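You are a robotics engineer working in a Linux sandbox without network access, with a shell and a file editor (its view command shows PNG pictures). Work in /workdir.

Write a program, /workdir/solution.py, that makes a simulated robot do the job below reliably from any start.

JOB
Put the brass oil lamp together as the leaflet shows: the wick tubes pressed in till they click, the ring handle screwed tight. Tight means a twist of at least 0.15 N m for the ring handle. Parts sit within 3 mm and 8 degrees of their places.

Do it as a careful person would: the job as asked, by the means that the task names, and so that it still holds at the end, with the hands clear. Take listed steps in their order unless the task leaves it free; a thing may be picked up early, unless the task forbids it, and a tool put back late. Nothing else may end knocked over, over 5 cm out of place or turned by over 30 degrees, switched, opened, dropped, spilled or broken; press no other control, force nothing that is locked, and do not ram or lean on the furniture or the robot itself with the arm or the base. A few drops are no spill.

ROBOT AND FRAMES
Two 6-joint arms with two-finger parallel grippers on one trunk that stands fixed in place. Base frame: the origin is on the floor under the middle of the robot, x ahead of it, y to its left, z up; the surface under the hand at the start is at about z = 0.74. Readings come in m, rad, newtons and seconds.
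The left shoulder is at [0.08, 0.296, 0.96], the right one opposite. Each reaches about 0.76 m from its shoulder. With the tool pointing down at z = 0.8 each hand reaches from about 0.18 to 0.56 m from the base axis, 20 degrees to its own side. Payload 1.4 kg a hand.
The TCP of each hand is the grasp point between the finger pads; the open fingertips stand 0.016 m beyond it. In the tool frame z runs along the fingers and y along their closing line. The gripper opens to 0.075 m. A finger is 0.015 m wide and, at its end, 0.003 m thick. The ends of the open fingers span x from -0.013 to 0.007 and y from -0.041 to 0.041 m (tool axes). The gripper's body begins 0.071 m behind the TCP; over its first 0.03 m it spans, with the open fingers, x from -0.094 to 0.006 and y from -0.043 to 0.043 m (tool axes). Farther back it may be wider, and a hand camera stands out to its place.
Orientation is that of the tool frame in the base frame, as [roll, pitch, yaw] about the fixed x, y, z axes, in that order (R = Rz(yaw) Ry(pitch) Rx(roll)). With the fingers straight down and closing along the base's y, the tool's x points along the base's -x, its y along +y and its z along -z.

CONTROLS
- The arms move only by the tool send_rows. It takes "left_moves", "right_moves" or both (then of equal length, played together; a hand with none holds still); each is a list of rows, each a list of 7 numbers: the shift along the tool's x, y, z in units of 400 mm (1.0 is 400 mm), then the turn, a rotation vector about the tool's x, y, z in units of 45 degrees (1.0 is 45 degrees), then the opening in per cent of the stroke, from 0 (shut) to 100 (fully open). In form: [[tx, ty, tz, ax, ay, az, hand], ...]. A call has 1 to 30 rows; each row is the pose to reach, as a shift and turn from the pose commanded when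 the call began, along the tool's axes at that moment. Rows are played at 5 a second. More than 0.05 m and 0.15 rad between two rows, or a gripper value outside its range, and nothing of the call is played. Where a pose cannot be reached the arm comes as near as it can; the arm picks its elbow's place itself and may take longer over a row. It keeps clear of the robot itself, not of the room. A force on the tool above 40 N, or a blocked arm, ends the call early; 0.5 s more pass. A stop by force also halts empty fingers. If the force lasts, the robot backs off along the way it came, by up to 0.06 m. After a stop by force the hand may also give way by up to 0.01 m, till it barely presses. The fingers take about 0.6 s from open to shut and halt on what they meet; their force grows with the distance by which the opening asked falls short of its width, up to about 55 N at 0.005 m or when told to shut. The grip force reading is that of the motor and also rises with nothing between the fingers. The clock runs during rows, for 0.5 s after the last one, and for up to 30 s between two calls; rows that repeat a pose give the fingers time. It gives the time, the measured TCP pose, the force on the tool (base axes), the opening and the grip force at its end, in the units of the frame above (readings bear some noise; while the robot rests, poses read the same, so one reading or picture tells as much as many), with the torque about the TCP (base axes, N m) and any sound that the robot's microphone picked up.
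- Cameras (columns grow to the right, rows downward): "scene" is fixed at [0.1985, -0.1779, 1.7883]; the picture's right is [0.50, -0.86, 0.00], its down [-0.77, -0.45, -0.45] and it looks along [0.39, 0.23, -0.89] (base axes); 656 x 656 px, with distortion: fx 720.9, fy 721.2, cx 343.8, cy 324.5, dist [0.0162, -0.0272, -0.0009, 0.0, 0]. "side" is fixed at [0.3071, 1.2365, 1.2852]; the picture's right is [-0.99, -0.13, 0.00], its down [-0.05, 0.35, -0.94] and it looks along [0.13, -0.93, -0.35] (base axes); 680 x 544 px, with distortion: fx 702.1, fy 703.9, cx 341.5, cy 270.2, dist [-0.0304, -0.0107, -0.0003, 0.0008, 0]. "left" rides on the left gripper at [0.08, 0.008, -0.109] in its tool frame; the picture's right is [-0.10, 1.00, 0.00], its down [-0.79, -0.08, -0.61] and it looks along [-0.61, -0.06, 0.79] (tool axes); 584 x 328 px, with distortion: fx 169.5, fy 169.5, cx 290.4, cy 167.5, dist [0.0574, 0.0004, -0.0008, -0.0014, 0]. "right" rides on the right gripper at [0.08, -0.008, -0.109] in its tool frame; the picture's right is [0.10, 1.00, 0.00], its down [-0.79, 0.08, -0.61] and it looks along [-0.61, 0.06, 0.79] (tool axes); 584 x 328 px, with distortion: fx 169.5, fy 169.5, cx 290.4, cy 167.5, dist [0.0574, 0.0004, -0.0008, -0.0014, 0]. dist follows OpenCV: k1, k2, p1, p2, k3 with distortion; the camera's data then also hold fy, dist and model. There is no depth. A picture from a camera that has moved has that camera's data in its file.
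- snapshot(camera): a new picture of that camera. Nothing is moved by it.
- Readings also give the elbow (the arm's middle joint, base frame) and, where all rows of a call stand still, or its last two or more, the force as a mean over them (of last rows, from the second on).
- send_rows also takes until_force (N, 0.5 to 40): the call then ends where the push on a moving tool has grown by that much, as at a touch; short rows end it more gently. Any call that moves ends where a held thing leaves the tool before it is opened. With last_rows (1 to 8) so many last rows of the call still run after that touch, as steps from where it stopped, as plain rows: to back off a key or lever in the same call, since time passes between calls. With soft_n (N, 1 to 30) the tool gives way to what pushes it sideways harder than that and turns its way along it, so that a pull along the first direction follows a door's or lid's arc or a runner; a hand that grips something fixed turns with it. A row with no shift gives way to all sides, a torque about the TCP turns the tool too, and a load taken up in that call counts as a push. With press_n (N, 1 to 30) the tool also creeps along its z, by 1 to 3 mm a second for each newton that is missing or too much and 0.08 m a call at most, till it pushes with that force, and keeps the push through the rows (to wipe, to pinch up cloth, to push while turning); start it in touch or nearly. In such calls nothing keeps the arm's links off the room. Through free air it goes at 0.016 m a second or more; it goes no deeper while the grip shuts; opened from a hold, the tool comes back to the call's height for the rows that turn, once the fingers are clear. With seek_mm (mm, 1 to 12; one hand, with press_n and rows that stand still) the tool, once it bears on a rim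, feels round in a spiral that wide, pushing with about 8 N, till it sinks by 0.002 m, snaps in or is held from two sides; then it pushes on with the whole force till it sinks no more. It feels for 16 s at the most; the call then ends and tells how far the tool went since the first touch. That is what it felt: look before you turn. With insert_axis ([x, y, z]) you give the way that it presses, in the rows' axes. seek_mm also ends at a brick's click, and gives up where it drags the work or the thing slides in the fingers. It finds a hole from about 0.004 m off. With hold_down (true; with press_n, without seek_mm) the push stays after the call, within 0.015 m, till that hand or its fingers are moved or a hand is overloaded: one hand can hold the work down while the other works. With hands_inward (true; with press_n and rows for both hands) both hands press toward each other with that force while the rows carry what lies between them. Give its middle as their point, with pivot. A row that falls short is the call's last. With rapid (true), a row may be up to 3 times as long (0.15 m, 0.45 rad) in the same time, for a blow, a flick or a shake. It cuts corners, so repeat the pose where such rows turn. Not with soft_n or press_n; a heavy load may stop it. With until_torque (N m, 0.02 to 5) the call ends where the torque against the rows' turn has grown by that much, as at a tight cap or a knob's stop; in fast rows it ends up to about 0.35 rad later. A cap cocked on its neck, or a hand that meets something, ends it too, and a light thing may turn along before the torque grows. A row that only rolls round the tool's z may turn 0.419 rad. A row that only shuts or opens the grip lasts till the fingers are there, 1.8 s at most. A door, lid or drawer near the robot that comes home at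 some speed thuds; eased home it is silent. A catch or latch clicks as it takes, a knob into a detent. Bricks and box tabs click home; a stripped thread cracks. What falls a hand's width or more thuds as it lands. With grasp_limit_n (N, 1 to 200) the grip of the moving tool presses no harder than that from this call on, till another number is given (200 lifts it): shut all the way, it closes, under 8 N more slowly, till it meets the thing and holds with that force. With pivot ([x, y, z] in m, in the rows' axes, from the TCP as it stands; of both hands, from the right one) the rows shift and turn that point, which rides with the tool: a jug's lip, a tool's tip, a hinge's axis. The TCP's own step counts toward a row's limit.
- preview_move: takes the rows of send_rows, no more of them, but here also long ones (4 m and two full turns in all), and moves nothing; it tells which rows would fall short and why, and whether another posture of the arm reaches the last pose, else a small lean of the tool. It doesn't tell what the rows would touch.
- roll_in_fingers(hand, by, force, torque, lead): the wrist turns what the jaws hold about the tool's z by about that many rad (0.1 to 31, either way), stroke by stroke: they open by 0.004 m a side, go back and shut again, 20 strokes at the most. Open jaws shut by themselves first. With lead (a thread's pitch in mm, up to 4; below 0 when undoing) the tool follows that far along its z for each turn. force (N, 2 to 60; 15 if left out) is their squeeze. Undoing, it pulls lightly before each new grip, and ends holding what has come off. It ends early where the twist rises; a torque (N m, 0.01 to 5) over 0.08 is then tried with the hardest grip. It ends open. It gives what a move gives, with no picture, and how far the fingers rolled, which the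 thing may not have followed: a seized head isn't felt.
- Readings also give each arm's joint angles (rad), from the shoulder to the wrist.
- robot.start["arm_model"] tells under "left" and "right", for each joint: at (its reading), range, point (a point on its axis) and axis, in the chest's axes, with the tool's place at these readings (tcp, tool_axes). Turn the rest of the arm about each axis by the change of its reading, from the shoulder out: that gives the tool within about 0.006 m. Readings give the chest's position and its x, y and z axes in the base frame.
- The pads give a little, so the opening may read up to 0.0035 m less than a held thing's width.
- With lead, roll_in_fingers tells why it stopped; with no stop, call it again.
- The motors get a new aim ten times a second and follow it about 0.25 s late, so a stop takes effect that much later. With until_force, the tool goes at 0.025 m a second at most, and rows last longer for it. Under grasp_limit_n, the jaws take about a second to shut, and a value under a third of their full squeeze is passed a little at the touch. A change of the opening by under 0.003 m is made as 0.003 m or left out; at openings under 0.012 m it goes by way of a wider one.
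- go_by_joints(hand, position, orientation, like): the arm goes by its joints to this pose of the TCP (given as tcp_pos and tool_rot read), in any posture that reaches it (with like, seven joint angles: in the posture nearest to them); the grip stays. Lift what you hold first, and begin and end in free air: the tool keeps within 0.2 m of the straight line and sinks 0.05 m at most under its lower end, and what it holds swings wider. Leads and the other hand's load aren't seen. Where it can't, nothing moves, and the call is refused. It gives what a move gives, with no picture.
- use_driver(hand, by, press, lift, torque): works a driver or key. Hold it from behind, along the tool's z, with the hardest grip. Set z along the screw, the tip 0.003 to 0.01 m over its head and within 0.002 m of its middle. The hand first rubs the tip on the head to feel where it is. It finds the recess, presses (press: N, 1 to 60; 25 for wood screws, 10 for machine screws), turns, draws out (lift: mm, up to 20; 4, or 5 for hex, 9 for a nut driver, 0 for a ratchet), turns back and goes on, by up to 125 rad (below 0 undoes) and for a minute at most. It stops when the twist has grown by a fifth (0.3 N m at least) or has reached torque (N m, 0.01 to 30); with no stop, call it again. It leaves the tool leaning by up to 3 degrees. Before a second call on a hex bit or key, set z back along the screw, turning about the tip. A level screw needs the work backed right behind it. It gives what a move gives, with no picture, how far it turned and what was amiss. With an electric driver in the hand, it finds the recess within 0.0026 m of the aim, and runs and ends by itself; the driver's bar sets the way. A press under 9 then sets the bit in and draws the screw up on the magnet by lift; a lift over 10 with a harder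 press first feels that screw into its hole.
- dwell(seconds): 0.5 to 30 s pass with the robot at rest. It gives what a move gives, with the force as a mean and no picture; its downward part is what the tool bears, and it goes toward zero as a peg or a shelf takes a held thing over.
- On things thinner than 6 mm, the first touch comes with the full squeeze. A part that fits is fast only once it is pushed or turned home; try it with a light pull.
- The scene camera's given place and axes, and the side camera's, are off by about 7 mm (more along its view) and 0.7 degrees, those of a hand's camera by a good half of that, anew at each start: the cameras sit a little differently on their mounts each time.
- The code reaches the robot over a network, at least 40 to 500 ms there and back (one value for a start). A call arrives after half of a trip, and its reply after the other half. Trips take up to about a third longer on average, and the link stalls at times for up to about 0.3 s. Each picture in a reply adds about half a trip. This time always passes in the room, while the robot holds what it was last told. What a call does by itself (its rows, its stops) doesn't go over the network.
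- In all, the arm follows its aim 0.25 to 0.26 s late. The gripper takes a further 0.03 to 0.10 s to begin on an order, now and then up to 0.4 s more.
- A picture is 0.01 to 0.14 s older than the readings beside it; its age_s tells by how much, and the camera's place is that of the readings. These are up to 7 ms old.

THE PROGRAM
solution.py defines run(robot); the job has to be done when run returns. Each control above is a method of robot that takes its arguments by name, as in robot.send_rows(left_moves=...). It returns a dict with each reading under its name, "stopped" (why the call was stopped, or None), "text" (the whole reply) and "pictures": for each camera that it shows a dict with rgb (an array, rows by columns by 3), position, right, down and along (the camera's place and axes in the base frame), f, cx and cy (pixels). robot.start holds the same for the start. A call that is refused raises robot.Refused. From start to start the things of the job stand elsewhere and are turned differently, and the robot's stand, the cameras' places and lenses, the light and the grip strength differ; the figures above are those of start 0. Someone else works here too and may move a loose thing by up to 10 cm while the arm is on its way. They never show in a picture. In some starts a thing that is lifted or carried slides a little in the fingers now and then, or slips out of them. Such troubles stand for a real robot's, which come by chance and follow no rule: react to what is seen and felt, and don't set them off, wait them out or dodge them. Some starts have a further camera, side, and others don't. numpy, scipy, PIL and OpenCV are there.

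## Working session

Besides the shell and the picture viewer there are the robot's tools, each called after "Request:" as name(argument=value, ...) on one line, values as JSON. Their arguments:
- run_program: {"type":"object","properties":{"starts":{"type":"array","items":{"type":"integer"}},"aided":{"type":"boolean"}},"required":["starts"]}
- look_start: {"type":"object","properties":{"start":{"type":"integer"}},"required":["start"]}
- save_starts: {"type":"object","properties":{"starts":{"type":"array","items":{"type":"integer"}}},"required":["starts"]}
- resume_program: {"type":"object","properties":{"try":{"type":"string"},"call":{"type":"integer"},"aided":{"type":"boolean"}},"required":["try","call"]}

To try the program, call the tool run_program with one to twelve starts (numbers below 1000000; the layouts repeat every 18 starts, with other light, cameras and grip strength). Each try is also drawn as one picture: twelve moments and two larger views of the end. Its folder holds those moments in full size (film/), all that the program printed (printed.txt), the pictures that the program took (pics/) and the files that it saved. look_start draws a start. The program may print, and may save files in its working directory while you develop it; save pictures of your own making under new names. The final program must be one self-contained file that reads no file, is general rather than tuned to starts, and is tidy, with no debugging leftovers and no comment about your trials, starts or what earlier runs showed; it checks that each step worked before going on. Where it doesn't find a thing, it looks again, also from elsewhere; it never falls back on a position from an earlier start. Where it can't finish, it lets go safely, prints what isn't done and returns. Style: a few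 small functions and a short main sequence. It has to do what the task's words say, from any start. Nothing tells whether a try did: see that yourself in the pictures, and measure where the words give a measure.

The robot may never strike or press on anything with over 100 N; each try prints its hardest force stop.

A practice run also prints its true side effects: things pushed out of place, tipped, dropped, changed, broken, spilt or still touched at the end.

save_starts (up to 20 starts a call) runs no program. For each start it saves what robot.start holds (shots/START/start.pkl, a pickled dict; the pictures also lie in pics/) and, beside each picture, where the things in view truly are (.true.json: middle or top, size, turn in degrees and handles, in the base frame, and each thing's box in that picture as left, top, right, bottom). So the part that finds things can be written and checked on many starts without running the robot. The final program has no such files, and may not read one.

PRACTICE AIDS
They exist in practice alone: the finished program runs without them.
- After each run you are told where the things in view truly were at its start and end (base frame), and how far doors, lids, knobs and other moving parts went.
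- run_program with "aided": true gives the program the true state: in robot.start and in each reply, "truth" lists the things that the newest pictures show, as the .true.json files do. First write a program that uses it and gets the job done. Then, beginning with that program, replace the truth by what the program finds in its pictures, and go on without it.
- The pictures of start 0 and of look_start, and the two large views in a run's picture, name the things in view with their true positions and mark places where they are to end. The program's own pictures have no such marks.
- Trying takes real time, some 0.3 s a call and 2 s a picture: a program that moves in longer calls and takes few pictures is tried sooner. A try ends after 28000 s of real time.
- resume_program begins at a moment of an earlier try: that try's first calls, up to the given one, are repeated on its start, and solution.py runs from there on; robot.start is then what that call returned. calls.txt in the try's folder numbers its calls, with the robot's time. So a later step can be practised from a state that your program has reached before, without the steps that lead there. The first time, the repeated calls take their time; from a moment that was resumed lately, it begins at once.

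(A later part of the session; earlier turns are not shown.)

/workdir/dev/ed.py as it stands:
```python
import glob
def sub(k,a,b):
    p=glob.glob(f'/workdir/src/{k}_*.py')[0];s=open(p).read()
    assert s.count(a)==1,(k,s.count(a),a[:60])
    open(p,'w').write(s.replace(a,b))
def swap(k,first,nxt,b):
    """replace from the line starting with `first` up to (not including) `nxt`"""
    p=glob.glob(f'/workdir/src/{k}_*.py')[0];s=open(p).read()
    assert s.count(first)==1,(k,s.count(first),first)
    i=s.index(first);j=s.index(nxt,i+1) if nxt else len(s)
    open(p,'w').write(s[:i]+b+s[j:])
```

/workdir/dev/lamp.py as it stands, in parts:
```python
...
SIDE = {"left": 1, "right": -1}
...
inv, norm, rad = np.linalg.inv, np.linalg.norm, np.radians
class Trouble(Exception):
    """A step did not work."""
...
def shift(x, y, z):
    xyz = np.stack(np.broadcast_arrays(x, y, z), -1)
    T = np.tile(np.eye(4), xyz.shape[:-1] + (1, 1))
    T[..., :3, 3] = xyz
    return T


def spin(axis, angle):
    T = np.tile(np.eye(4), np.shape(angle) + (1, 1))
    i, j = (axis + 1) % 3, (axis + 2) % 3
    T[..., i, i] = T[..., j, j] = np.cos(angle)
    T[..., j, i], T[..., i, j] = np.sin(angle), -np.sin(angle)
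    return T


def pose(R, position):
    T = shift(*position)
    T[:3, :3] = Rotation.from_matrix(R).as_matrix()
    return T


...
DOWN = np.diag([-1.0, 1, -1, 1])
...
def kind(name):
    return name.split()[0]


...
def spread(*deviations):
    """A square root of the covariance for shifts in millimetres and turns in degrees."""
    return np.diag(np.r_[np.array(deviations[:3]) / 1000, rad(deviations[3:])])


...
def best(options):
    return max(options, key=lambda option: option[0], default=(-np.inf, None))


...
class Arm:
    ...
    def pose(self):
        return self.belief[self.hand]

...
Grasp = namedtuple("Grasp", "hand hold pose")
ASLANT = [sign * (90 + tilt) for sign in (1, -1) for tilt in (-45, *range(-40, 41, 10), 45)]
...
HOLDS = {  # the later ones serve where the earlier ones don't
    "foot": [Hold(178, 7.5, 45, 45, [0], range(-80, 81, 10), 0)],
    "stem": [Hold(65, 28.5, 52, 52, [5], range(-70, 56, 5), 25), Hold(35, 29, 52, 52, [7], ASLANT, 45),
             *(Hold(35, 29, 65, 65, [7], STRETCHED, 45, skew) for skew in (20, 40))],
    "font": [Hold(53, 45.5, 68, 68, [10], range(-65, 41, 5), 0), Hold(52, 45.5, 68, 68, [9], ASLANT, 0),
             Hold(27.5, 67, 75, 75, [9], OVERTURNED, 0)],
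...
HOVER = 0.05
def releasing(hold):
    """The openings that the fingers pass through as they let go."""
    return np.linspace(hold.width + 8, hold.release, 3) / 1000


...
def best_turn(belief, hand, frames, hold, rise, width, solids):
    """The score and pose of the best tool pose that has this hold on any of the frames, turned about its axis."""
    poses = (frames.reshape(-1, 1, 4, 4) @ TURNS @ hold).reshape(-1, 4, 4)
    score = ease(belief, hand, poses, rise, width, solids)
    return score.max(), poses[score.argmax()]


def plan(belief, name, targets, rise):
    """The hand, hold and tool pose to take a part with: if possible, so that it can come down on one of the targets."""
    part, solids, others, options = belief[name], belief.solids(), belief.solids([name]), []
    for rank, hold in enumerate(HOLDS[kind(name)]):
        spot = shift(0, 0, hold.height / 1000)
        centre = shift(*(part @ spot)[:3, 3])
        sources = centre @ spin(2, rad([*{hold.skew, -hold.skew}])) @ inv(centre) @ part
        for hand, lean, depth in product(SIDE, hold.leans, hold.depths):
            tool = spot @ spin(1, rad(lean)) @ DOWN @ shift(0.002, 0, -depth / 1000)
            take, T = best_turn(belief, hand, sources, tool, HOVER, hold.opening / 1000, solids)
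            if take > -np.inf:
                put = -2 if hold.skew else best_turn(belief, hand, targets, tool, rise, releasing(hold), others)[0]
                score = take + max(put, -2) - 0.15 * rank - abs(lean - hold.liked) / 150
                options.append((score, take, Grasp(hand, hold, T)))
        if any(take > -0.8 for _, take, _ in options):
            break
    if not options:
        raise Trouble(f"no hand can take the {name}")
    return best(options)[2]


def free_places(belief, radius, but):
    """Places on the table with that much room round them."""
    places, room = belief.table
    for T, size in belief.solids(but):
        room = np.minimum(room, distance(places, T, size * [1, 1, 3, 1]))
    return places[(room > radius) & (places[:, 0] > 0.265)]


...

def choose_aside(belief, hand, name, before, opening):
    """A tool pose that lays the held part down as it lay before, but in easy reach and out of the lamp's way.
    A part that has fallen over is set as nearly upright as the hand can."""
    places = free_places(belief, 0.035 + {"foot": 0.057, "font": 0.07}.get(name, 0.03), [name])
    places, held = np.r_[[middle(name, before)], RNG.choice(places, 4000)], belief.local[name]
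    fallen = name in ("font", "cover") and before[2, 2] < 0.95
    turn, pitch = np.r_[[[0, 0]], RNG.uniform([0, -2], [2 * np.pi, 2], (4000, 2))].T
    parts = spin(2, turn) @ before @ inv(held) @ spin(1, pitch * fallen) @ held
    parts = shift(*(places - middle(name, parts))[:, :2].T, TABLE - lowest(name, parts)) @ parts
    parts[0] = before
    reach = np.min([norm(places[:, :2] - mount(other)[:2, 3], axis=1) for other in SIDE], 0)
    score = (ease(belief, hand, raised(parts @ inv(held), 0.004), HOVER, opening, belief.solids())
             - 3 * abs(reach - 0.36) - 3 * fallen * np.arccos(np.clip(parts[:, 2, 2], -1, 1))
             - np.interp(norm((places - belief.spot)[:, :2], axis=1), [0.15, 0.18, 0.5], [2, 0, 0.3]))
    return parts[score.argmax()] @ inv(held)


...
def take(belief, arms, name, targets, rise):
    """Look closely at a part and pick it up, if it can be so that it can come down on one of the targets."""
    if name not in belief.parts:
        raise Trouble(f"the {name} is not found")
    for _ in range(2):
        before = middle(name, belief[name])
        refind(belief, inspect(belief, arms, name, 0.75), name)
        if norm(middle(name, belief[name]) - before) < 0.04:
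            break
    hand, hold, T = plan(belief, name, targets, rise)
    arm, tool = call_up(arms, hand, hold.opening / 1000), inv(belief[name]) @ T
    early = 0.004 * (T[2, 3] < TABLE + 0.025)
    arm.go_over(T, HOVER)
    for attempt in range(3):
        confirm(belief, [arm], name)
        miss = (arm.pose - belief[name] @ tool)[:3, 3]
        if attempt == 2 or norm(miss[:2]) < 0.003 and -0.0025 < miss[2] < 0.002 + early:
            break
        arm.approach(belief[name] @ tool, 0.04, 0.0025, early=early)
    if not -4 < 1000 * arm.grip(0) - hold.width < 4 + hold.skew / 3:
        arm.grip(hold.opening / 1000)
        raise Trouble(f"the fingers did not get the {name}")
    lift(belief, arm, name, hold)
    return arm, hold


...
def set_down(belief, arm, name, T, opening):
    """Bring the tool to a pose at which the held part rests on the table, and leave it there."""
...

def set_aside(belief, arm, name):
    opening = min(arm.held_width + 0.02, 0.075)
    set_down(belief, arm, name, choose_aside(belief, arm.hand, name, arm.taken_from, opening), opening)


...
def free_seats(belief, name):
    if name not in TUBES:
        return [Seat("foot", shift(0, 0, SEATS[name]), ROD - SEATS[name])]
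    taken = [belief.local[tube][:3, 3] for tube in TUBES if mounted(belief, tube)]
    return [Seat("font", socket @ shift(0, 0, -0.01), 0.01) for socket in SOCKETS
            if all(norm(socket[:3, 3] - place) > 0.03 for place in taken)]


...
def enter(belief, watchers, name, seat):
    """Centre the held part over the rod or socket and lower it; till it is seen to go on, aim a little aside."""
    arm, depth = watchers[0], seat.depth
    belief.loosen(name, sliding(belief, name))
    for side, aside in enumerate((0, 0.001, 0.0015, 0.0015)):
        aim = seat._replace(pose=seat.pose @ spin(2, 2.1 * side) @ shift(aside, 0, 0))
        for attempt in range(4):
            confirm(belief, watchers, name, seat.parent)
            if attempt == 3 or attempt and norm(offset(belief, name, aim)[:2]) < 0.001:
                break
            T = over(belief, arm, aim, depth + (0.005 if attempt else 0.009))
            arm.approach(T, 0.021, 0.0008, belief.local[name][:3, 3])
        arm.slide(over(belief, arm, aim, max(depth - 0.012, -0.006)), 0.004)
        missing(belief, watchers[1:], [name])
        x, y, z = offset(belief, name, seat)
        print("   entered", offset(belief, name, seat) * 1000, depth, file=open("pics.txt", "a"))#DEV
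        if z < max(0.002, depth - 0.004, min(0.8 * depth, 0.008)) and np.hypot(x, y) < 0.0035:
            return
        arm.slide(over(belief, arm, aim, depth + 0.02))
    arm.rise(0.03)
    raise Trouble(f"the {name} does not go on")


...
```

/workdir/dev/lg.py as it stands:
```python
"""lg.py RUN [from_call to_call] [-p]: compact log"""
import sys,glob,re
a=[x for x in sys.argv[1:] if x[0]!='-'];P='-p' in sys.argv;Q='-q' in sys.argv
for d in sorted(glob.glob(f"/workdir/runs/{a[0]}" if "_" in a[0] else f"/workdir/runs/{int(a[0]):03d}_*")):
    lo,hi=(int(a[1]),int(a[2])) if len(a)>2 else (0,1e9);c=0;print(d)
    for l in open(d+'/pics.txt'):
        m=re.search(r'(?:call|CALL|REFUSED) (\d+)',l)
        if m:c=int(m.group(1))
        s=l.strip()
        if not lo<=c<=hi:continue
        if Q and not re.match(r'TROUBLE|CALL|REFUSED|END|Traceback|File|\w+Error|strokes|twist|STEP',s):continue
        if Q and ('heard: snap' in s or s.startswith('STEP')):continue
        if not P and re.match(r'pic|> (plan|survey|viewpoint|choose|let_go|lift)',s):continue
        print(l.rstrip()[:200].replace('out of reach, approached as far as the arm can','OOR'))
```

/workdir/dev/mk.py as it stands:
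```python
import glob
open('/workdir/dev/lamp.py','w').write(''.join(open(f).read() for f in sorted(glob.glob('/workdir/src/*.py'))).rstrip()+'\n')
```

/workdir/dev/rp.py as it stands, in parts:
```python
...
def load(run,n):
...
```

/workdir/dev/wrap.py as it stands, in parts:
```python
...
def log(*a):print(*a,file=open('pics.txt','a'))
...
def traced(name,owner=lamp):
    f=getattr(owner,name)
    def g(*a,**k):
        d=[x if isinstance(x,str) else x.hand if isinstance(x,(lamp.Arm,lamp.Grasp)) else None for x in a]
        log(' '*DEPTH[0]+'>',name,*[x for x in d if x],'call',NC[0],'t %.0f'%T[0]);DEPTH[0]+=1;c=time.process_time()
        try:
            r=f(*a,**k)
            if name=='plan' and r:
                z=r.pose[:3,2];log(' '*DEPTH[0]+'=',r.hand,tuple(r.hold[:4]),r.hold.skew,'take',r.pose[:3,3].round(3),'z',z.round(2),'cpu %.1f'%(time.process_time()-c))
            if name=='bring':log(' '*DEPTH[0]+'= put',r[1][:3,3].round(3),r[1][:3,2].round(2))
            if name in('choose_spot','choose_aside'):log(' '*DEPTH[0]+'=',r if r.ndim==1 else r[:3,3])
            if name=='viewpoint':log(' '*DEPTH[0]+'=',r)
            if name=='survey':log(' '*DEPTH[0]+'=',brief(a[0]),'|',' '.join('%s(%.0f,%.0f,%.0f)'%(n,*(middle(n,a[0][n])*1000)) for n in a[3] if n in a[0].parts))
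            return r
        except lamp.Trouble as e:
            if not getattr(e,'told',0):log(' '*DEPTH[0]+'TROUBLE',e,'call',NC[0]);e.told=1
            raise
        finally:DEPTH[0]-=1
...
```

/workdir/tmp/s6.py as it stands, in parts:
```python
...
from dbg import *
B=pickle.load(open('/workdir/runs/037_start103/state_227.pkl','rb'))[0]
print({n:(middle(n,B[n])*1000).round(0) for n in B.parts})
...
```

```bash
cd /workdir/dev; cat > e.py <<'E'
from ed import *
sub(7,"z < max(0.002, depth - 0.004, min(0.8 * depth, 0.008))","z < max(0.0024, depth - 0.005)")
swap(6,"def plan(","def free_places",'''def plan(belief, name, part, targets, rise):
    """The score and grasp for a part at that pose: if possible, one with which it can come down on a target."""
    solids, others, options = belief.solids(), belief.solids([name]), []
    for rank, hold in enumerate(HOLDS[kind(name)]):
        spot = shift(0, 0, hold.height / 1000)
        centre = shift(*(part @ spot)[:3, 3])
        sources = centre @ spin(2, rad([*{hold.skew, -hold.skew}])) @ inv(centre) @ part
        for hand, lean, depth in product(SIDE, hold.leans, hold.depths):
            tool = spot @ spin(1, rad(lean)) @ DOWN @ shift(0.002, 0, -depth / 1000)
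            take, T = best_turn(belief, hand, sources, tool, HOVER, hold.opening / 1000, solids)
            if take > -np.inf:
                put = -2 if hold.skew else best_turn(belief, hand, targets, tool, rise, releasing(hold), others)[0]
                score = take + max(put, -2) - 0.15 * rank - abs(lean - hold.liked) / 150
                options.append((score, Grasp(hand, hold, T), take))
        if any(take > -0.8 for _, _, take in options):
            break
    return best(options)[:2]


''')
sub(6,'''    """A tool pose that lays the held part down as it lay before, but in easy reach and out of the lamp's way.
''','''    """A tool pose that lays the held part down as it lay before, but easy to take again and out of the lamp's way.
''')
sub(6,'''    return parts[score.argmax()] @ inv(held)
''','''    good = [score.argmax(), *np.flatnonzero(score > score.max() - 0.3)[:12]]
    again = [max(plan(belief, name, parts[k], parts[k], HOVER)[0], -4) for k in good]
    return parts[good[np.argmax(score[good] + 2 * np.array(again))]] @ inv(held)
''')
sub(7,'''    hand, hold, T = plan(belief, name, targets, rise)
''','''    score, grasp = plan(belief, name, belief[name], targets, rise)
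    if grasp is None:
        raise Trouble(f"no hand can take the {name}")
    hand, hold, T = grasp
''')
E
python e.py && python mk.py
python - <<'E'
import re
s=open('/workdir/dev/wrap.py').read()
s=s.replace("""            if name=='plan' and r:
                z=r.pose[:3,2];log(' '*DEPTH[0]+'=',r.hand,tuple(r.hold[:4]),r.hold.skew,'take',r.pose[:3,3].round(3),'z',z.round(2),'cpu %.1f'%(time.process_time()-c))""","""            if name=='plan' and r[1]:
                p=r[1];log(' '*DEPTH[0]+'= %.2f'%r[0],p.hand,tuple(p.hold[:4]),p.hold.skew,'take',p.pose[:3,3].round(3),'z',p.pose[:3,2].round(2),'cpu %.1f'%(time.process_time()-c))""")
s=s.replace("""    def g(*a,**k):
""","""    def g(*a,**k):
        if name=='plan' and a[0].parent[a[1]] in SIDE:return f(*a,**k)
""")
open('/workdir/dev/wrap.py','w').write(s)
E
cd ../tmp; cat > s7.py <<'E'
import sys,re,time;sys.path.insert(0,'/workdir/dev')
from dbg import *
B=pickle.load(open('/workdir/runs/037_start103/state_227.pkl','rb'))[0]
name='tube 3'
seats=free_seats(B,name);targets=np.array([B[s.parent]@s.pose for s in seats]);rise=seats[0].depth+.03
print(B[name][:3,2])
s,(h,hold,T)=plan(B,name,B[name],targets,rise);print(s,h,T[:3,2:].T)
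before=B[name];B.put(name,inv(T)@before,spread(1,1,1,1,1,1),h)
for i in range(4):
    c=time.time();U=choose_aside(B,h,name,before,.036);P=U@B.local[name];print(time.time()-c,P[:3,2:].T.ravel())
    s,(h2,hold,T2)=plan(B,name,P,targets,rise);print(s,h2,T2[:3,2:].T.ravel())
E
OMP_NUM_THREADS=1 python s7.py
```

```text
[ 0.6715 -0.741   0.0001]
-2.7889827623106176 right [[ 0.0001 -0.     -1.    ]
 [ 0.296  -0.0525  0.7598]]
8.601857423782349 [-0.7385 -0.6743  0.0001  0.314  -0.0172  0.7488]
-1.8617436923037636 left [ 0.1282  0.117  -0.9848  0.2964 -0.0333  0.7593]
7.4553139209747314 [ 0.4077 -0.9131  0.0001  0.2923 -0.0127  0.7488]
-2.1504516380733203 right [-0.2882  0.6456 -0.7072  0.3042 -0.0393  0.7552]
7.772130489349365 [ 0.5733 -0.8194  0.0001  0.2991 -0.0244  0.7488]
-2.7691746450362946 right [ 0.0001 -0.0001 -1.      0.3117 -0.0425  0.7599]
7.763205051422119 [-0.9838 -0.1795  0.0001  0.3287 -0.0366  0.7488]
-2.764661959627324 right [-0.0001 -0.     -1.      0.307  -0.0405  0.7599]
```

```bash
cd /workdir/tmp; cat > s8.py <<'E'
import sys,re,time;sys.path.insert(0,'/workdir/dev')
from dbg import *
B=pickle.load(open('/workdir/runs/037_start103/state_227.pkl','rb'))[0]
name='tube 3'
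seats=free_seats(B,name);targets=np.array([B[s.parent]@s.pose for s in seats]);rise=seats[0].depth+.03
B.parts.remove(name);hold=HOLDS['tube'][0]
for h in SIDE:
  print(h,'put',' '.join('%d:%.1f'%(l,best_turn(B,h,targets,shift(0,0,.02)@spin(1,rad(l))@DOWN@shift(.002,0,-.009),rise,releasing(hold),B.solids())[0]) for l in ASLANT))
for x,y in (.3,-.04),(.36,-.02),(.42,0),(.3,-.2),(.36,.3):
    row=[]
    for a in range(0,360,30):
        P=shift(x,y,.7488)@spin(2,rad(a))@spin(1,np.pi/2)@shift(0,0,-.019)
        s,g=plan(B,name,P,targets,rise);row.append('%5.1f%s%3d'%(s,g.hand[0],np.degrees(np.arccos(-g.pose[:3,2]@P[:3,2]))) if g else '    X    ')
    print(x,y,' '.join(row))
E
OMP_NUM_THREADS=1 python s8.py
```

```text
left put 45:-0.5 50:-0.5 60:-0.6 70:-0.7 80:-1.0 90:-inf 100:-inf 110:-inf 120:-inf 130:-inf 135:-inf -45:-0.6 -50:-0.6 -60:-0.7 -70:-1.0 -80:-2.7 -90:-inf -100:-inf -110:-inf -120:-inf -130:-inf -135:-inf
right put 45:-1.1 50:-inf 60:-inf 70:-inf 80:-inf 90:-inf 100:-inf 110:-inf 120:-inf 130:-inf 135:-inf -45:-0.5 -50:-0.5 -60:-inf -70:-inf -80:-inf -90:-inf -100:-inf -110:-inf -120:-inf -130:-inf -135:-inf
0.3 -0.04  -2.5l 70  -1.6l 59  -1.4l 59  -1.5l 70  -1.5l 70  -2.8r 90  -2.8r 90  -2.8r 90  -2.2l 59  -2.8r 90  -2.8r 90  -2.9r 90
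0.36 -0.02  -3.5r 90  -1.7l 70  -1.5l 59  -1.5l 50  -1.5l 70  -1.4l 59  -1.4l 59  -1.4l 59  -2.0l 70  -2.8r 80  -2.8r 90  -2.9r 90
0.42 0  -3.5l 90  -2.0l 80  -1.5l 59  -1.4l 59  -1.8l 80  -1.4l 59  -1.4l 59  -1.4l 59  -1.7l 70  -2.8r 50  -2.8r 90  -3.0r 90
0.3 -0.2  -3.1l100  -3.4r 70  -1.5l 59  -1.4l 59  -1.4l 59  -2.8r 90  -2.7r 90  -2.7r 90  -2.8r 90  -2.8r 90  -2.8r 90  -3.3r 70
0.36 0.3  -2.1l 59  -2.1l 59  -2.0l 59  -1.5l 59  -1.5l 59  -1.5l 59  -1.5l 59  -1.5l 59  -2.8l 90  -1.6l 59  -2.0l 59  -2.1l 59
```

```bash
cd /workdir/dev; cat > e.py <<'E'
from ed import *
sub(6,'def choose_aside(belief, hand, name, before, opening):','def choose_aside(belief, hand, name, before, opening, targets):')
sub(6,'''    good = [score.argmax(), *np.flatnonzero(score > score.max() - 0.3)[:12]]
    again = [max(plan(belief, name, parts[k], parts[k], HOVER)[0], -4) for k in good]
    return parts[good[np.argmax(score[good] + 2 * np.array(again))]] @ inv(held)
''','''    good = [score.argmax(), *np.flatnonzero(score > score.max() - 0.5)[:16]]
    again = [plan(belief, name, parts[k], parts[k] if targets is None else targets, HOVER)[0] for k in good]
    return parts[good[np.argmax(score[good] + np.maximum(again, -5))]] @ inv(held)
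''')
sub(7,'''def set_aside(belief, arm, name):
    opening = min(arm.held_width + 0.02, 0.075)
    set_down(belief, arm, name, choose_aside(belief, arm.hand, name, arm.taken_from, opening), opening)''','''def set_aside(belief, arm, name, targets=None):
    opening = min(arm.held_width + 0.02, 0.075)
    set_down(belief, arm, name, choose_aside(belief, arm.hand, name, arm.taken_from, opening, targets), opening)''')
sub(7,'''        set_aside(belief, arm, name)
    raise Trouble(f"no hold''','''        set_aside(belief, arm, name, targets)
    raise Trouble(f"no hold''')
E
python e.py && python mk.py; cd ../tmp; sed -i 's/before,.036)/before,.036,targets)/; s/range(4)/range(6)/' s7.py; OMP_NUM_THREADS=1 python s7.py
```

```text
[ 0.6715 -0.741   0.0001]
-2.7889827623106176 right [[ 0.0001 -0.     -1.    ]
 [ 0.296  -0.0525  0.7598]]
7.049753904342651 [-0.4493  0.8934  0.0001  0.2985 -0.107   0.7488]
-1.4140549511288956 left [ 0.2246 -0.4466 -0.8661  0.2863 -0.0826  0.7574]
7.3159894943237305 [-0.6256  0.7802  0.0001  0.3219 -0.2048  0.7488]
-1.429284219142719 left [ 0.3127 -0.39   -0.8661  0.3049 -0.1836  0.7574]
7.8205225467681885 [-0.9556 -0.2947  0.0001  0.3982 -0.0244  0.7488]
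-1.4085249700383933 left [ 0.4777  0.1473 -0.8661  0.3721 -0.0324  0.7574]
7.456504821777344 [-0.5755  0.8178  0.0001  0.3009 -0.0755  0.7488]
-1.4120270601596328 left [ 0.2877 -0.4089 -0.8661  0.2853 -0.0533  0.7574]
8.217922449111938 [-0.9881 -0.1538  0.0001  0.3588 -0.0471  0.7488]
-1.5207026950655755 left [ 0.3379  0.0526 -0.9397  0.3334 -0.051   0.7585]
7.850693225860596 [-0.9089 -0.4171  0.0001  0.3873 -0.0021  0.7488]
-1.4176559230473076 left [ 0.4544  0.2085 -0.8661  0.3625 -0.0134  0.7574]
```

```bash
cd /workdir; cp dev/solution_dev.py solution.py; cat solution.py; cp -r src tmp/src_038; df -h . | tail -1
```

```text
import sys
sys.path.insert(0,'/workdir/dev')
from wrap import run
/dev/vda        252G  6.6G   75G   9% /
```

Request:
run_program(starts=[101,103,112,113,114,115,116,117,118,119,120,121], aided=true)

```text
start 101: the program ran to its end; ended at 856 s after 398 calls; force stops 0; side effects: none; picture: runs/038_start101/film.png
truly, at the start (base frame, m): lamp foot middle [0.399, 0.208, 0.837], turned 95.0 degrees; lamp stem middle [0.574, 0.236, 0.775], turned 34.0 degrees; oil font middle [0.502, 0.36, 0.768], turned -154.0 degrees; font cover middle [0.39, -0.008, 0.753], turned 41.0 degrees; wick tube middle [0.391, -0.107, 0.749], turned 74.0 degrees; wick tube middle [0.588, 0.0, 0.749], turned -145.0 degrees; wick tube middle [0.706, -0.251, 0.749], turned -175.0 degrees; ring handle middle [0.57, -0.088, 0.759], turned -143.0 degrees
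truly, at the end (base frame, m): lamp foot middle [0.316, 0.104, 0.837], turned 74.0 degrees; lamp stem middle [0.316, 0.103, 0.81], turned -122.0 degrees; oil font middle [0.328, 0.114, 0.873], turned 133.0 degrees; font cover middle [0.317, 0.103, 0.913], turned 69.0 degrees; wick tube middle [0.259, 0.121, 0.899], turned 73.0 degrees; wick tube middle [0.331, 0.045, 0.899], turned -52.0 degrees; wick tube middle [0.361, 0.145, 0.899], turned -54.0 degrees; ring handle middle [0.316, 0.104, 0.959], turned 70.0 degrees
The lamp is put together.

start 103: the program ran to its end; ended at 902 s after 421 calls; force stops 0; side effects: none; picture: runs/038_start103/film.png
truly, at the start (base frame, m): lamp foot middle [0.482, 0.004, 0.837], turned 96.0 degrees; lamp stem middle [0.563, 0.179, 0.775], turned -162.0 degrees; oil font middle [0.43, 0.323, 0.768], turned -148.0 degrees; font cover middle [0.453, 0.15, 0.753], turned -64.0 degrees; wick tube middle [0.6, -0.125, 0.749], turned -155.0 degrees; wick tube middle [0.326, 0.041, 0.749], turned -169.0 degrees; wick tube middle [0.312, -0.046, 0.749], turned -48.0 degrees; ring handle middle [0.413, -0.307, 0.748], turned 102.0 degrees; parts board middle [0.46, -0.165, 0.753], turned -90.0 degrees
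truly, at the end (base frame, m): lamp foot middle [0.298, 0.155, 0.837], turned 76.0 degrees; lamp stem middle [0.298, 0.154, 0.81], turned 43.0 degrees; oil font middle [0.309, 0.163, 0.873], turned 129.0 degrees; font cover middle [0.298, 0.155, 0.913], turned 44.0 degrees; wick tube middle [0.345, 0.192, 0.899], turned -58.0 degrees; wick tube middle [0.307, 0.095, 0.899], turned -172.0 degrees; wick tube middle [0.242, 0.176, 0.899], turned -87.0 degrees; ring handle middle [0.298, 0.155, 0.959], turned 113.0 degrees; parts board middle [0.46, -0.165, 0.753], turned -90.0 degrees
The lamp is put together.

start 112: the program ran to its end; ended at 970 s after 423 calls; force stops 0; side effects: none; picture: runs/038_start112/film.png
truly, at the start (base frame, m): lamp foot middle [0.533, 0.132, 0.837], turned -102.0 degrees; lamp stem middle [0.487, 0.029, 0.775], turned -24.0 degrees; oil font middle [0.422, 0.326, 0.768], turned 57.0 degrees; font cover middle [0.331, -0.24, 0.753], turned -154.0 degrees; wick tube middle [0.384, -0.026, 0.749], turned -28.0 degrees; wick tube middle [0.57, 0.002, 0.749], turned -113.0 degrees; wick tube middle [0.329, 0.112, 0.749], turned 143.0 degrees; ring handle middle [0.504, -0.113, 0.754], turned -49.0 degrees; parts board middle [0.539, -0.2, 0.753], turned -97.0 degrees
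truly, at the end (base frame, m): lamp foot middle [0.272, -0.068, 0.837], turned -152.0 degrees; lamp stem middle [0.272, -0.068, 0.81], turned 116.0 degrees; oil font middle [0.283, -0.078, 0.873], turned 48.0 degrees; font cover middle [0.272, -0.068, 0.913], turned -31.0 degrees; wick tube middle [0.316, -0.108, 0.899], turned -101.0 degrees; wick tube middle [0.214, -0.087, 0.899], turned -65.0 degrees; wick tube middle [0.284, -0.009, 0.899], turned 53.0 degrees; ring handle middle [0.272, -0.068, 0.959], turned 29.0 degrees; parts board middle [0.539, -0.2, 0.753], turned -97.0 degrees
the foot is not where it should be
The lamp is put together.

start 113: the program ran to its end; ended at 891 s after 409 calls; force stops 0; side effects: none; picture: runs/038_start113/film.png
truly, at the start (base frame, m): lamp foot middle [0.563, 0.068, 0.837], turned 41.0 degrees; lamp stem middle [0.547, 0.253, 0.775], turned 57.0 degrees; oil font middle [0.348, 0.276, 0.768], turned -158.0 degrees; font cover middle [0.554, -0.271, 0.753], turned -57.0 degrees; wick tube middle [0.47, 0.2, 0.749], turned -108.0 degrees; wick tube middle [0.39, 0.12, 0.749], turned -34.0 degrees; wick tube middle [0.434, 0.054, 0.749], turned 22.0 degrees; ring handle middle [0.6, -0.198, 0.755], turned -62.0 degrees; parts board middle [0.524, -0.147, 0.753], turned -64.0 degrees
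truly, at the end (base frame, m): lamp foot middle [0.303, 0.001, 0.837], turned -23.0 degrees; lamp stem middle [0.303, 0.001, 0.81], turned 31.0 degrees; oil font middle [0.318, 0.003, 0.873], turned 93.0 degrees; font cover middle [0.304, 0.001, 0.913], turned 1.0 degrees; wick tube middle [0.363, 0.005, 0.899], turned 80.0 degrees; wick tube middle [0.277, -0.052, 0.899], turned 106.0 degrees; wick tube middle [0.27, 0.052, 0.899], turned 107.0 degrees; ring handle middle [0.303, 0.001, 0.959], turned -12.0 degrees
The lamp is put together.

start 114: the program ran to its end; ended at 847 s after 455 calls; force stops 0; side effects: none; picture: runs/038_start114/film.png
truly, at the start (base frame, m): lamp foot middle [0.556, 0.167, 0.837], turned 155.0 degrees; lamp stem middle [0.424, 0.229, 0.775], turned -104.0 degrees; oil font middle [0.399, 0.401, 0.768], turned 60.0 degrees; font cover middle [0.533, 0.338, 0.753], turned -132.0 degrees; wick tube middle [0.599, -0.121, 0.749], turned -48.0 degrees; wick tube middle [0.433, 0.008, 0.749], turned -6.0 degrees; wick tube middle [0.428, -0.201, 0.749], turned -172.0 degrees; ring handle middle [0.362, -0.216, 0.748], turned -126.0 degrees; parts board middle [0.51, -0.115, 0.753], turned -90.0 degrees
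truly, at the end (base frame, m): lamp foot middle [0.292, -0.009, 0.837], turned 119.0 degrees; lamp stem middle [0.292, -0.01, 0.81], turned 46.0 degrees; oil font middle [0.284, -0.022, 0.873], turned -34.0 degrees; font cover middle [0.292, -0.01, 0.913], turned 154.0 degrees; wick tube middle [0.259, -0.06, 0.899], turned -52.0 degrees; wick tube middle [0.352, -0.014, 0.899], turned -30.0 degrees; wick tube middle [0.266, 0.044, 0.899], turned 172.0 degrees; ring handle middle [0.292, -0.009, 0.959], turned 42.0 degrees
the stem slipped out of the hand
The lamp is put together.

start 115: the program ran to its end; ended at 914 s after 441 calls; force stops 0; side effects: none; picture: runs/038_start115/film.png
truly, at the start (base frame, m): lamp foot middle [0.469, 0.016, 0.837], turned 74.0 degrees; lamp stem middle [0.624, -0.203, 0.775], turned -176.0 degrees; oil font middle [0.672, 0.104, 0.768], turned 163.0 degrees; font cover middle [0.358, -0.094, 0.753], turned -148.0 degrees; wick tube middle [0.522, -0.287, 0.749], turned -81.0 degrees; wick tube middle [0.472, -0.169, 0.749], turned -129.0 degrees; wick tube middle [0.475, -0.239, 0.749], turned -124.0 degrees; ring handle middle [0.561, -0.146, 0.748], turned 143.0 degrees; parts board middle [0.35, -0.301, 0.753], turned -135.0 degrees; leaflet middle [0.746, -0.311, 0.873], turned -127.0 degrees
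truly, at the end (base frame, m): lamp foot middle [0.358, 0.049, 0.837], turned 83.0 degrees; lamp stem middle [0.358, 0.049, 0.81], turned -126.0 degrees; oil font middle [0.361, 0.064, 0.873], turned 167.0 degrees; font cover middle [0.357, 0.049, 0.913], turned -131.0 degrees; wick tube middle [0.402, 0.008, 0.899], turned -75.0 degrees; wick tube middle [0.3, 0.031, 0.899], turned -18.0 degrees; wick tube middle [0.371, 0.108, 0.899], turned 169.0 degrees; ring handle middle [0.358, 0.049, 0.959], turned 69.0 degrees; parts board middle [0.35, -0.301, 0.753], turned -135.0 degrees
the tube 2 is not where it should be
The lamp is put together.

start 116: the program ran to its end; ended at 952 s after 401 calls; force stops 0; side effects: none; picture: runs/038_start116/film.png
truly, at the start (base frame, m): lamp foot middle [0.393, 0.325, 0.837], turned 29.0 degrees; lamp stem middle [0.461, -0.195, 0.775], turned -124.0 degrees; oil font middle [0.553, 0.087, 0.768], turned 3.0 degrees; font cover middle [0.361, 0.11, 0.753], turned -148.0 degrees; wick tube middle [0.231, -0.129, 0.749], turned -59.0 degrees; wick tube middle [0.435, -0.07, 0.749], turned -37.0 degrees; wick tube middle [0.494, -0.101, 0.749], turned 81.0 degrees; ring handle middle [0.438, -0.375, 0.762], turned -95.0 degrees; parts board middle [0.484, -0.314, 0.753], turned -85.0 degrees
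truly, at the end (base frame, m): lamp foot middle [0.267, 0.005, 0.837], turned -30.0 degrees; lamp stem middle [0.267, 0.005, 0.81], turned 51.0 degrees; oil font middle [0.261, -0.009, 0.873], turned -24.0 degrees; font cover middle [0.267, 0.005, 0.913], turned -178.0 degrees; wick tube middle [0.243, -0.05, 0.899], turned -89.0 degrees; wick tube middle [0.327, 0.011, 0.899], turned -109.0 degrees; wick tube middle [0.232, 0.053, 0.899], turned 55.0 degrees; ring handle middle [0.267, 0.005, 0.959], turned -177.0 degrees; parts board middle [0.484, -0.309, 0.753], turned -86.0 degrees
The lamp is put together.

start 117: the program ran to its end; ended at 925 s after 438 calls; force stops 0; side effects: none; picture: runs/038_start117/film.png
truly, at the start (base frame, m): lamp foot middle [0.488, 0.078, 0.837], turned -180.0 degrees; lamp stem middle [0.515, -0.059, 0.775], turned -165.0 degrees; oil font middle [0.367, 0.284, 0.768], turned -56.0 degrees; font cover middle [0.337, -0.145, 0.753], turned 68.0 degrees; wick tube middle [0.305, -0.275, 0.749], turned -120.0 degrees; wick tube middle [0.26, -0.147, 0.749], turned -65.0 degrees; wick tube middle [0.3, 0.035, 0.749], turned -34.0 degrees; ring handle middle [0.562, -0.215, 0.748], turned 45.0 degrees; parts board middle [0.46, -0.265, 0.753], turned -90.0 degrees
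truly, at the end (base frame, m): lamp foot middle [0.405, 0.119, 0.837], turned -174.0 degrees; lamp stem middle [0.405, 0.12, 0.81], turned -160.0 degrees; oil font middle [0.396, 0.132, 0.873], turned -145.0 degrees; font cover middle [0.405, 0.119, 0.913], turned 100.0 degrees; wick tube middle [0.37, 0.169, 0.899], turned -122.0 degrees; wick tube middle [0.38, 0.065, 0.899], turned 157.0 degrees; wick tube middle [0.465, 0.125, 0.899], turned -131.0 degrees; ring handle middle [0.405, 0.119, 0.959], turned 81.0 degrees; parts board middle [0.46, -0.265, 0.753], turned -90.0 degrees
The lamp is put together.

start 118: the program ran to its end; ended at 932 s after 477 calls; force stops 0; side effects: none; picture: runs/038_start118/film.png
truly, at the start (base frame, m): lamp foot middle [0.581, -0.109, 0.837], turned -153.0 degrees; lamp stem middle [0.737, 0.023, 0.775], turned 166.0 degrees; oil font middle [0.494, 0.156, 0.768], turned 163.0 degrees; font cover middle [0.483, -0.373, 0.753], turned 79.0 degrees; wick tube middle [0.364, -0.077, 0.749], turned -28.0 degrees; wick tube middle [0.5, -0.007, 0.749], turned 65.0 degrees; wick tube middle [0.327, -0.185, 0.749], turned -23.0 degrees; ring handle middle [0.481, -0.233, 0.748], turned -17.0 degrees; parts board middle [0.35, -0.301, 0.753], turned -135.0 degrees
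truly, at the end (base frame, m): lamp foot middle [0.358, 0.037, 0.837], turned -114.0 degrees; lamp stem middle [0.358, 0.038, 0.81], turned 155.0 degrees; oil font middle [0.37, 0.046, 0.873], turned 128.0 degrees; font cover middle [0.358, 0.037, 0.914], turned 121.0 degrees; wick tube middle [0.405, 0.074, 0.899], turned -90.0 degrees; wick tube middle [0.367, -0.023, 0.899], turned -52.0 degrees; wick tube middle [0.302, 0.059, 0.899], turned -89.0 degrees; ring handle middle [0.724, -0.047, 0.748], turned -11.0 degrees; parts board middle [0.35, -0.301, 0.753], turned -135.0 degrees
the stem does not go on
the ring slipped out of the hand
no hand can take the ring
no hand can take the ring
no hand can take the ring
no hand can take the ring
no hand can take the ring
no hand can take the ring
Not done: ring

start 119: the program ran to its end; ended at 789 s after 398 calls; force stops 0; side effects: none; picture: runs/038_start119/film.png
truly, at the start (base frame, m): lamp foot middle [0.399, 0.208, 0.837], turned 95.0 degrees; lamp stem middle [0.574, 0.236, 0.775], turned 34.0 degrees; oil font middle [0.502, 0.36, 0.768], turned -154.0 degrees; font cover middle [0.39, -0.008, 0.753], turned 41.0 degrees; wick tube middle [0.391, -0.107, 0.749], turned 74.0 degrees; wick tube middle [0.588, 0.0, 0.749], turned -145.0 degrees; wick tube middle [0.706, -0.251, 0.749], turned -175.0 degrees; ring handle middle [0.57, -0.088, 0.759], turned -143.0 degrees
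truly, at the end (base frame, m): lamp foot middle [0.318, 0.107, 0.837], turned 77.0 degrees; lamp stem middle [0.318, 0.107, 0.81], turned -2.0 degrees; oil font middle [0.317, 0.121, 0.873], turned -178.0 degrees; font cover middle [0.318, 0.106, 0.913], turned 29.0 degrees; wick tube middle [0.316, 0.166, 0.899], turned 84.0 degrees; wick tube middle [0.371, 0.078, 0.899], turned -61.0 degrees; wick tube middle [0.267, 0.074, 0.899], turned -34.0 degrees; ring handle middle [0.318, 0.107, 0.959], turned 102.0 degrees
The lamp is put together.

start 120: the program ran to its end; ended at 1054 s after 538 calls; force stops 0; side effects: none; picture: runs/038_start120/film.png
truly, at the start (base frame, m): lamp foot middle [0.604, 0.036, 0.837], turned -159.0 degrees; lamp stem middle [0.502, 0.168, 0.775], turned -15.0 degrees; oil font middle [0.356, 0.244, 0.768], turned 11.0 degrees; font cover middle [0.615, 0.163, 0.753], turned -177.0 degrees; wick tube middle [0.367, 0.064, 0.749], turned 120.0 degrees; wick tube middle [0.439, 0.031, 0.749], turned -66.0 degrees; wick tube middle [0.473, -0.261, 0.749], turned -37.0 degrees; ring handle middle [0.472, -0.127, 0.758], turned -101.0 degrees; parts board middle [0.531, -0.136, 0.753], turned -88.0 degrees
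truly, at the end (base frame, m): lamp foot middle [0.335, -0.077, 0.837], turned 153.0 degrees; lamp stem middle [0.335, -0.077, 0.81], turned -179.0 degrees; oil font middle [0.346, -0.087, 0.873], turned 50.0 degrees; font cover middle [0.335, -0.077, 0.913], turned 132.0 degrees; wick tube middle [0.381, -0.116, 0.899], turned -82.0 degrees; wick tube middle [0.278, -0.097, 0.899], turned -65.0 degrees; wick tube middle [0.346, -0.018, 0.899], turned 74.0 degrees; ring handle middle [0.335, -0.077, 0.959], turned 144.0 degrees
the font slipped out of the hand
the font is not where it should be
the font slipped out of the hand
the ring is not where it should be
the ring is not where it should be
the ring is not where it should be
The lamp is put together.

start 121: the program ran to its end; ended at 1033 s after 511 calls; force stops 0; side effects: none; picture: runs/038_start121/film.png
truly, at the start (base frame, m): lamp foot middle [0.482, 0.004, 0.837], turned 96.0 degrees; lamp stem middle [0.563, 0.179, 0.775], turned -162.0 degrees; oil font middle [0.43, 0.323, 0.768], turned -148.0 degrees; font cover middle [0.453, 0.15, 0.753], turned -64.0 degrees; wick tube middle [0.6, -0.125, 0.749], turned -155.0 degrees; wick tube middle [0.326, 0.041, 0.749], turned -169.0 degrees; wick tube middle [0.312, -0.046, 0.749], turned -48.0 degrees; ring handle middle [0.413, -0.307, 0.748], turned 102.0 degrees; parts board middle [0.46, -0.165, 0.753], turned -90.0 degrees; leaflet middle [0.759, 0.151, 0.873], turned -106.0 degrees
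truly, at the end (base frame, m): lamp foot middle [0.263, 0.138, 0.837], turned 118.0 degrees; lamp stem middle [0.263, 0.137, 0.81], turned 15.0 degrees; oil font middle [0.269, 0.151, 0.873], turned 157.0 degrees; font cover middle [0.263, 0.137, 0.913], turned -63.0 degrees; wick tube middle [0.203, 0.13, 0.899], turned 104.0 degrees; wick tube middle [0.287, 0.192, 0.899], turned 116.0 degrees; wick tube middle [0.299, 0.089, 0.899], turned -44.0 degrees; ring handle middle [0.263, 0.138, 0.959], turned 117.0 degrees; parts board middle [0.46, -0.165, 0.753], turned -90.0 degrees
the foot is not where it should be
The lamp is put together.
```

```bash
cd /workdir/dev; python lg.py 38 -q | grep -v "^END\|twist\|strokes" | cut -c1-170; grep -n -A40 "STEP screw" ../runs/038_start118/pics.txt | grep -v "miss" | cut -c1-200
```

```text
/workdir/runs/038_start101
   CALL 377 send_rows left stopped in row 14 (left hand): the torque grew by the amount asked; the commanded pose is now the measured one
/workdir/runs/038_start103
   CALL 380 send_rows left stopped in row 28 (left hand): the torque grew by the amount asked; the commanded pose is now the measured one
/workdir/runs/038_start112
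   TROUBLE the foot is not where it should be call 10
   CALL 405 send_rows right stopped in row 3 (right hand): the torque grew by the amount asked; the commanded pose is now the measured one
/workdir/runs/038_start113
   CALL 379 send_rows left stopped in row 14 (left hand): the torque grew by the amount asked; the commanded pose is now the measured one
/workdir/runs/038_start114
 TROUBLE the stem slipped out of the hand call 59
   CALL 435 send_rows right stopped in row 29 (right hand): the torque grew by the amount asked; the commanded pose is now the measured one
/workdir/runs/038_start115
   TROUBLE the tube 2 is not where it should be call 185
   CALL 421 send_rows left stopped in row 15 (left hand): the torque grew by the amount asked; the commanded pose is now the measured one
/workdir/runs/038_start116
   CALL 375 send_rows left stopped in row 9 (left hand): the torque grew by the amount asked; the commanded pose is now the measured one
/workdir/runs/038_start117
   CALL 365 send_rows left stopped in row 24 (left hand): the torque grew by the amount asked; the commanded pose is now the measured one
   CALL 415 send_rows left stopped in row 13 (left hand): the torque grew by the amount asked; the commanded pose is now the measured one
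/workdir/runs/038_start118
  TROUBLE the stem does not go on call 113
  TROUBLE the ring slipped out of the hand call 410
    TROUBLE no hand can take the ring call 419
    TROUBLE no hand can take the ring call 430
    TROUBLE no hand can take the ring call 443
    TROUBLE no hand can take the ring call 454
    TROUBLE no hand can take the ring call 465
    TROUBLE no hand can take the ring call 475
/workdir/runs/038_start119
   CALL 361 send_rows left stopped in row 30 (left hand): the torque grew by the amount asked; the commanded pose is now the measured one
/workdir/runs/038_start120
    TROUBLE the font slipped out of the hand call 97
   TROUBLE the font is not where it should be call 110
    TROUBLE the font slipped out of the hand call 128
    TROUBLE the ring is not where it should be call 379
    TROUBLE the ring is not where it should be call 391
    TROUBLE the ring is not where it should be call 404
   CALL 514 send_rows right stopped in row 14 (right hand): the torque grew by the amount asked; the commanded pose is now the measured one
/workdir/runs/038_start121
  TROUBLE the foot is not where it should be call 77
   CALL 477 send_rows left stopped in row 27 (left hand): the torque grew by the amount asked; the commanded pose is now the measured one
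403:STEP screw ring call 396 t 706 cpu 97
404-> screw ring call 396 t 706
405- > fit ring call 396 t 706
406-  > bring ring call 396 t 706
407-   > take ring call 396 t 706
408-    > inspect ring call 396 t 706
409-     > viewpoint right call 397 t 711
410-      = [ 0.1618  0.6226  1.8733  0.0403 -0.295  -0.1177]
411-     pic 145 right right:83/0.93/1.0
412-    > survey right call 399 t 715
413-     = ring:1/1.05/98.0 ring:355/0.84/0.2 | ring(483,-242,748)
414-    > plan ring call 399 t 715
415-     = -1.35 right (10, 21.3, 38, 75) 0 take [ 0.488 -0.228  0.758] z [ 0.19  0.59 -0.79] cpu 0.5
416-     pic 146 right right:176/0.88/1.6 board:182/0.99/1.2 foot:101/0.76/1.6 ring:245/0.63/1.8 font:40/0.95/1.1 stem:51/0.88/1.0
418-     pic 147 right right:154/0.92/1.5 foot:87/0.63/1.0 ring:216/0.76/1.9 font:15/1.00/1.1 stem:17/0.88/0.6
420-     pic 148 right right:155/0.88/1.8 foot:88/0.67/1.2 ring:216/0.76/1.0 font:17/1.00/0.4 stem:18/0.83/0.1
421-    > lift right ring call 406 t 732
422-      pic 149 right foot:98/0.78/0.5 ring:204/0.95/0.9 font:40/0.95/0.5 stem:53/0.79/0.7 t1:14/1.00/0.3
423-   = put [0.351 0.033 0.947] [ 0.79 -0.33 -0.51]
424-  TROUBLE the ring slipped out of the hand call 410
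425-> clear_hands call 410 t 739
426-> overview call 411 t 744
427-  pic 150 scene board:186/0.78/0.7 foot:95/0.99/0.4 font:60/0.88/0.6
428- > survey scene call 412 t 744
429-  = ring:1/0.79/97.9 ring:117/0.70/0.2 | leaflet(770,-353,874) foot(358,30,837) board(350,-309,749) font(357,30,873) ring(728,-56,748) cover(358,30,914) stem(357,30,810) tube 1(301,52,900) tube 2(
430-  pic 151 left left:97/0.95/0.6 foot:117/0.90/0.3 ring:118/0.78/0.5
431-  pic 152 right right:83/0.98/0.8 board:162/0.94/0.7 foot:72/0.93/1.1 ring:71/0.70/1.5
432-> screw ring call 414 t 744
433- > fit ring call 414 t 744
434-  > sits ring call 414 t 744
435-   > inspect ring perhaps call 414 t 744
436-    > viewpoint left call 414 t 744
437-     = [-0.7438 -0.0752  1.9888  0.6197 -0.5583 -0.9391]
438-    pic 153 left left:52/0.96/0.9 board:111/0.98/1.0 foot:16/1.00/1.4 font:22/0.91/1.4 cover:48/0.88/1.5 t1:24/0.92/0.7 t2:28/0.82/0.5
439-   sits 0.06131274584209082
440-  > bring ring call 416 t 753
441-   > take ring call 416 t 753
442-    > inspect ring call 416 t 753
443-     > viewpoint right call 417 t 759
```

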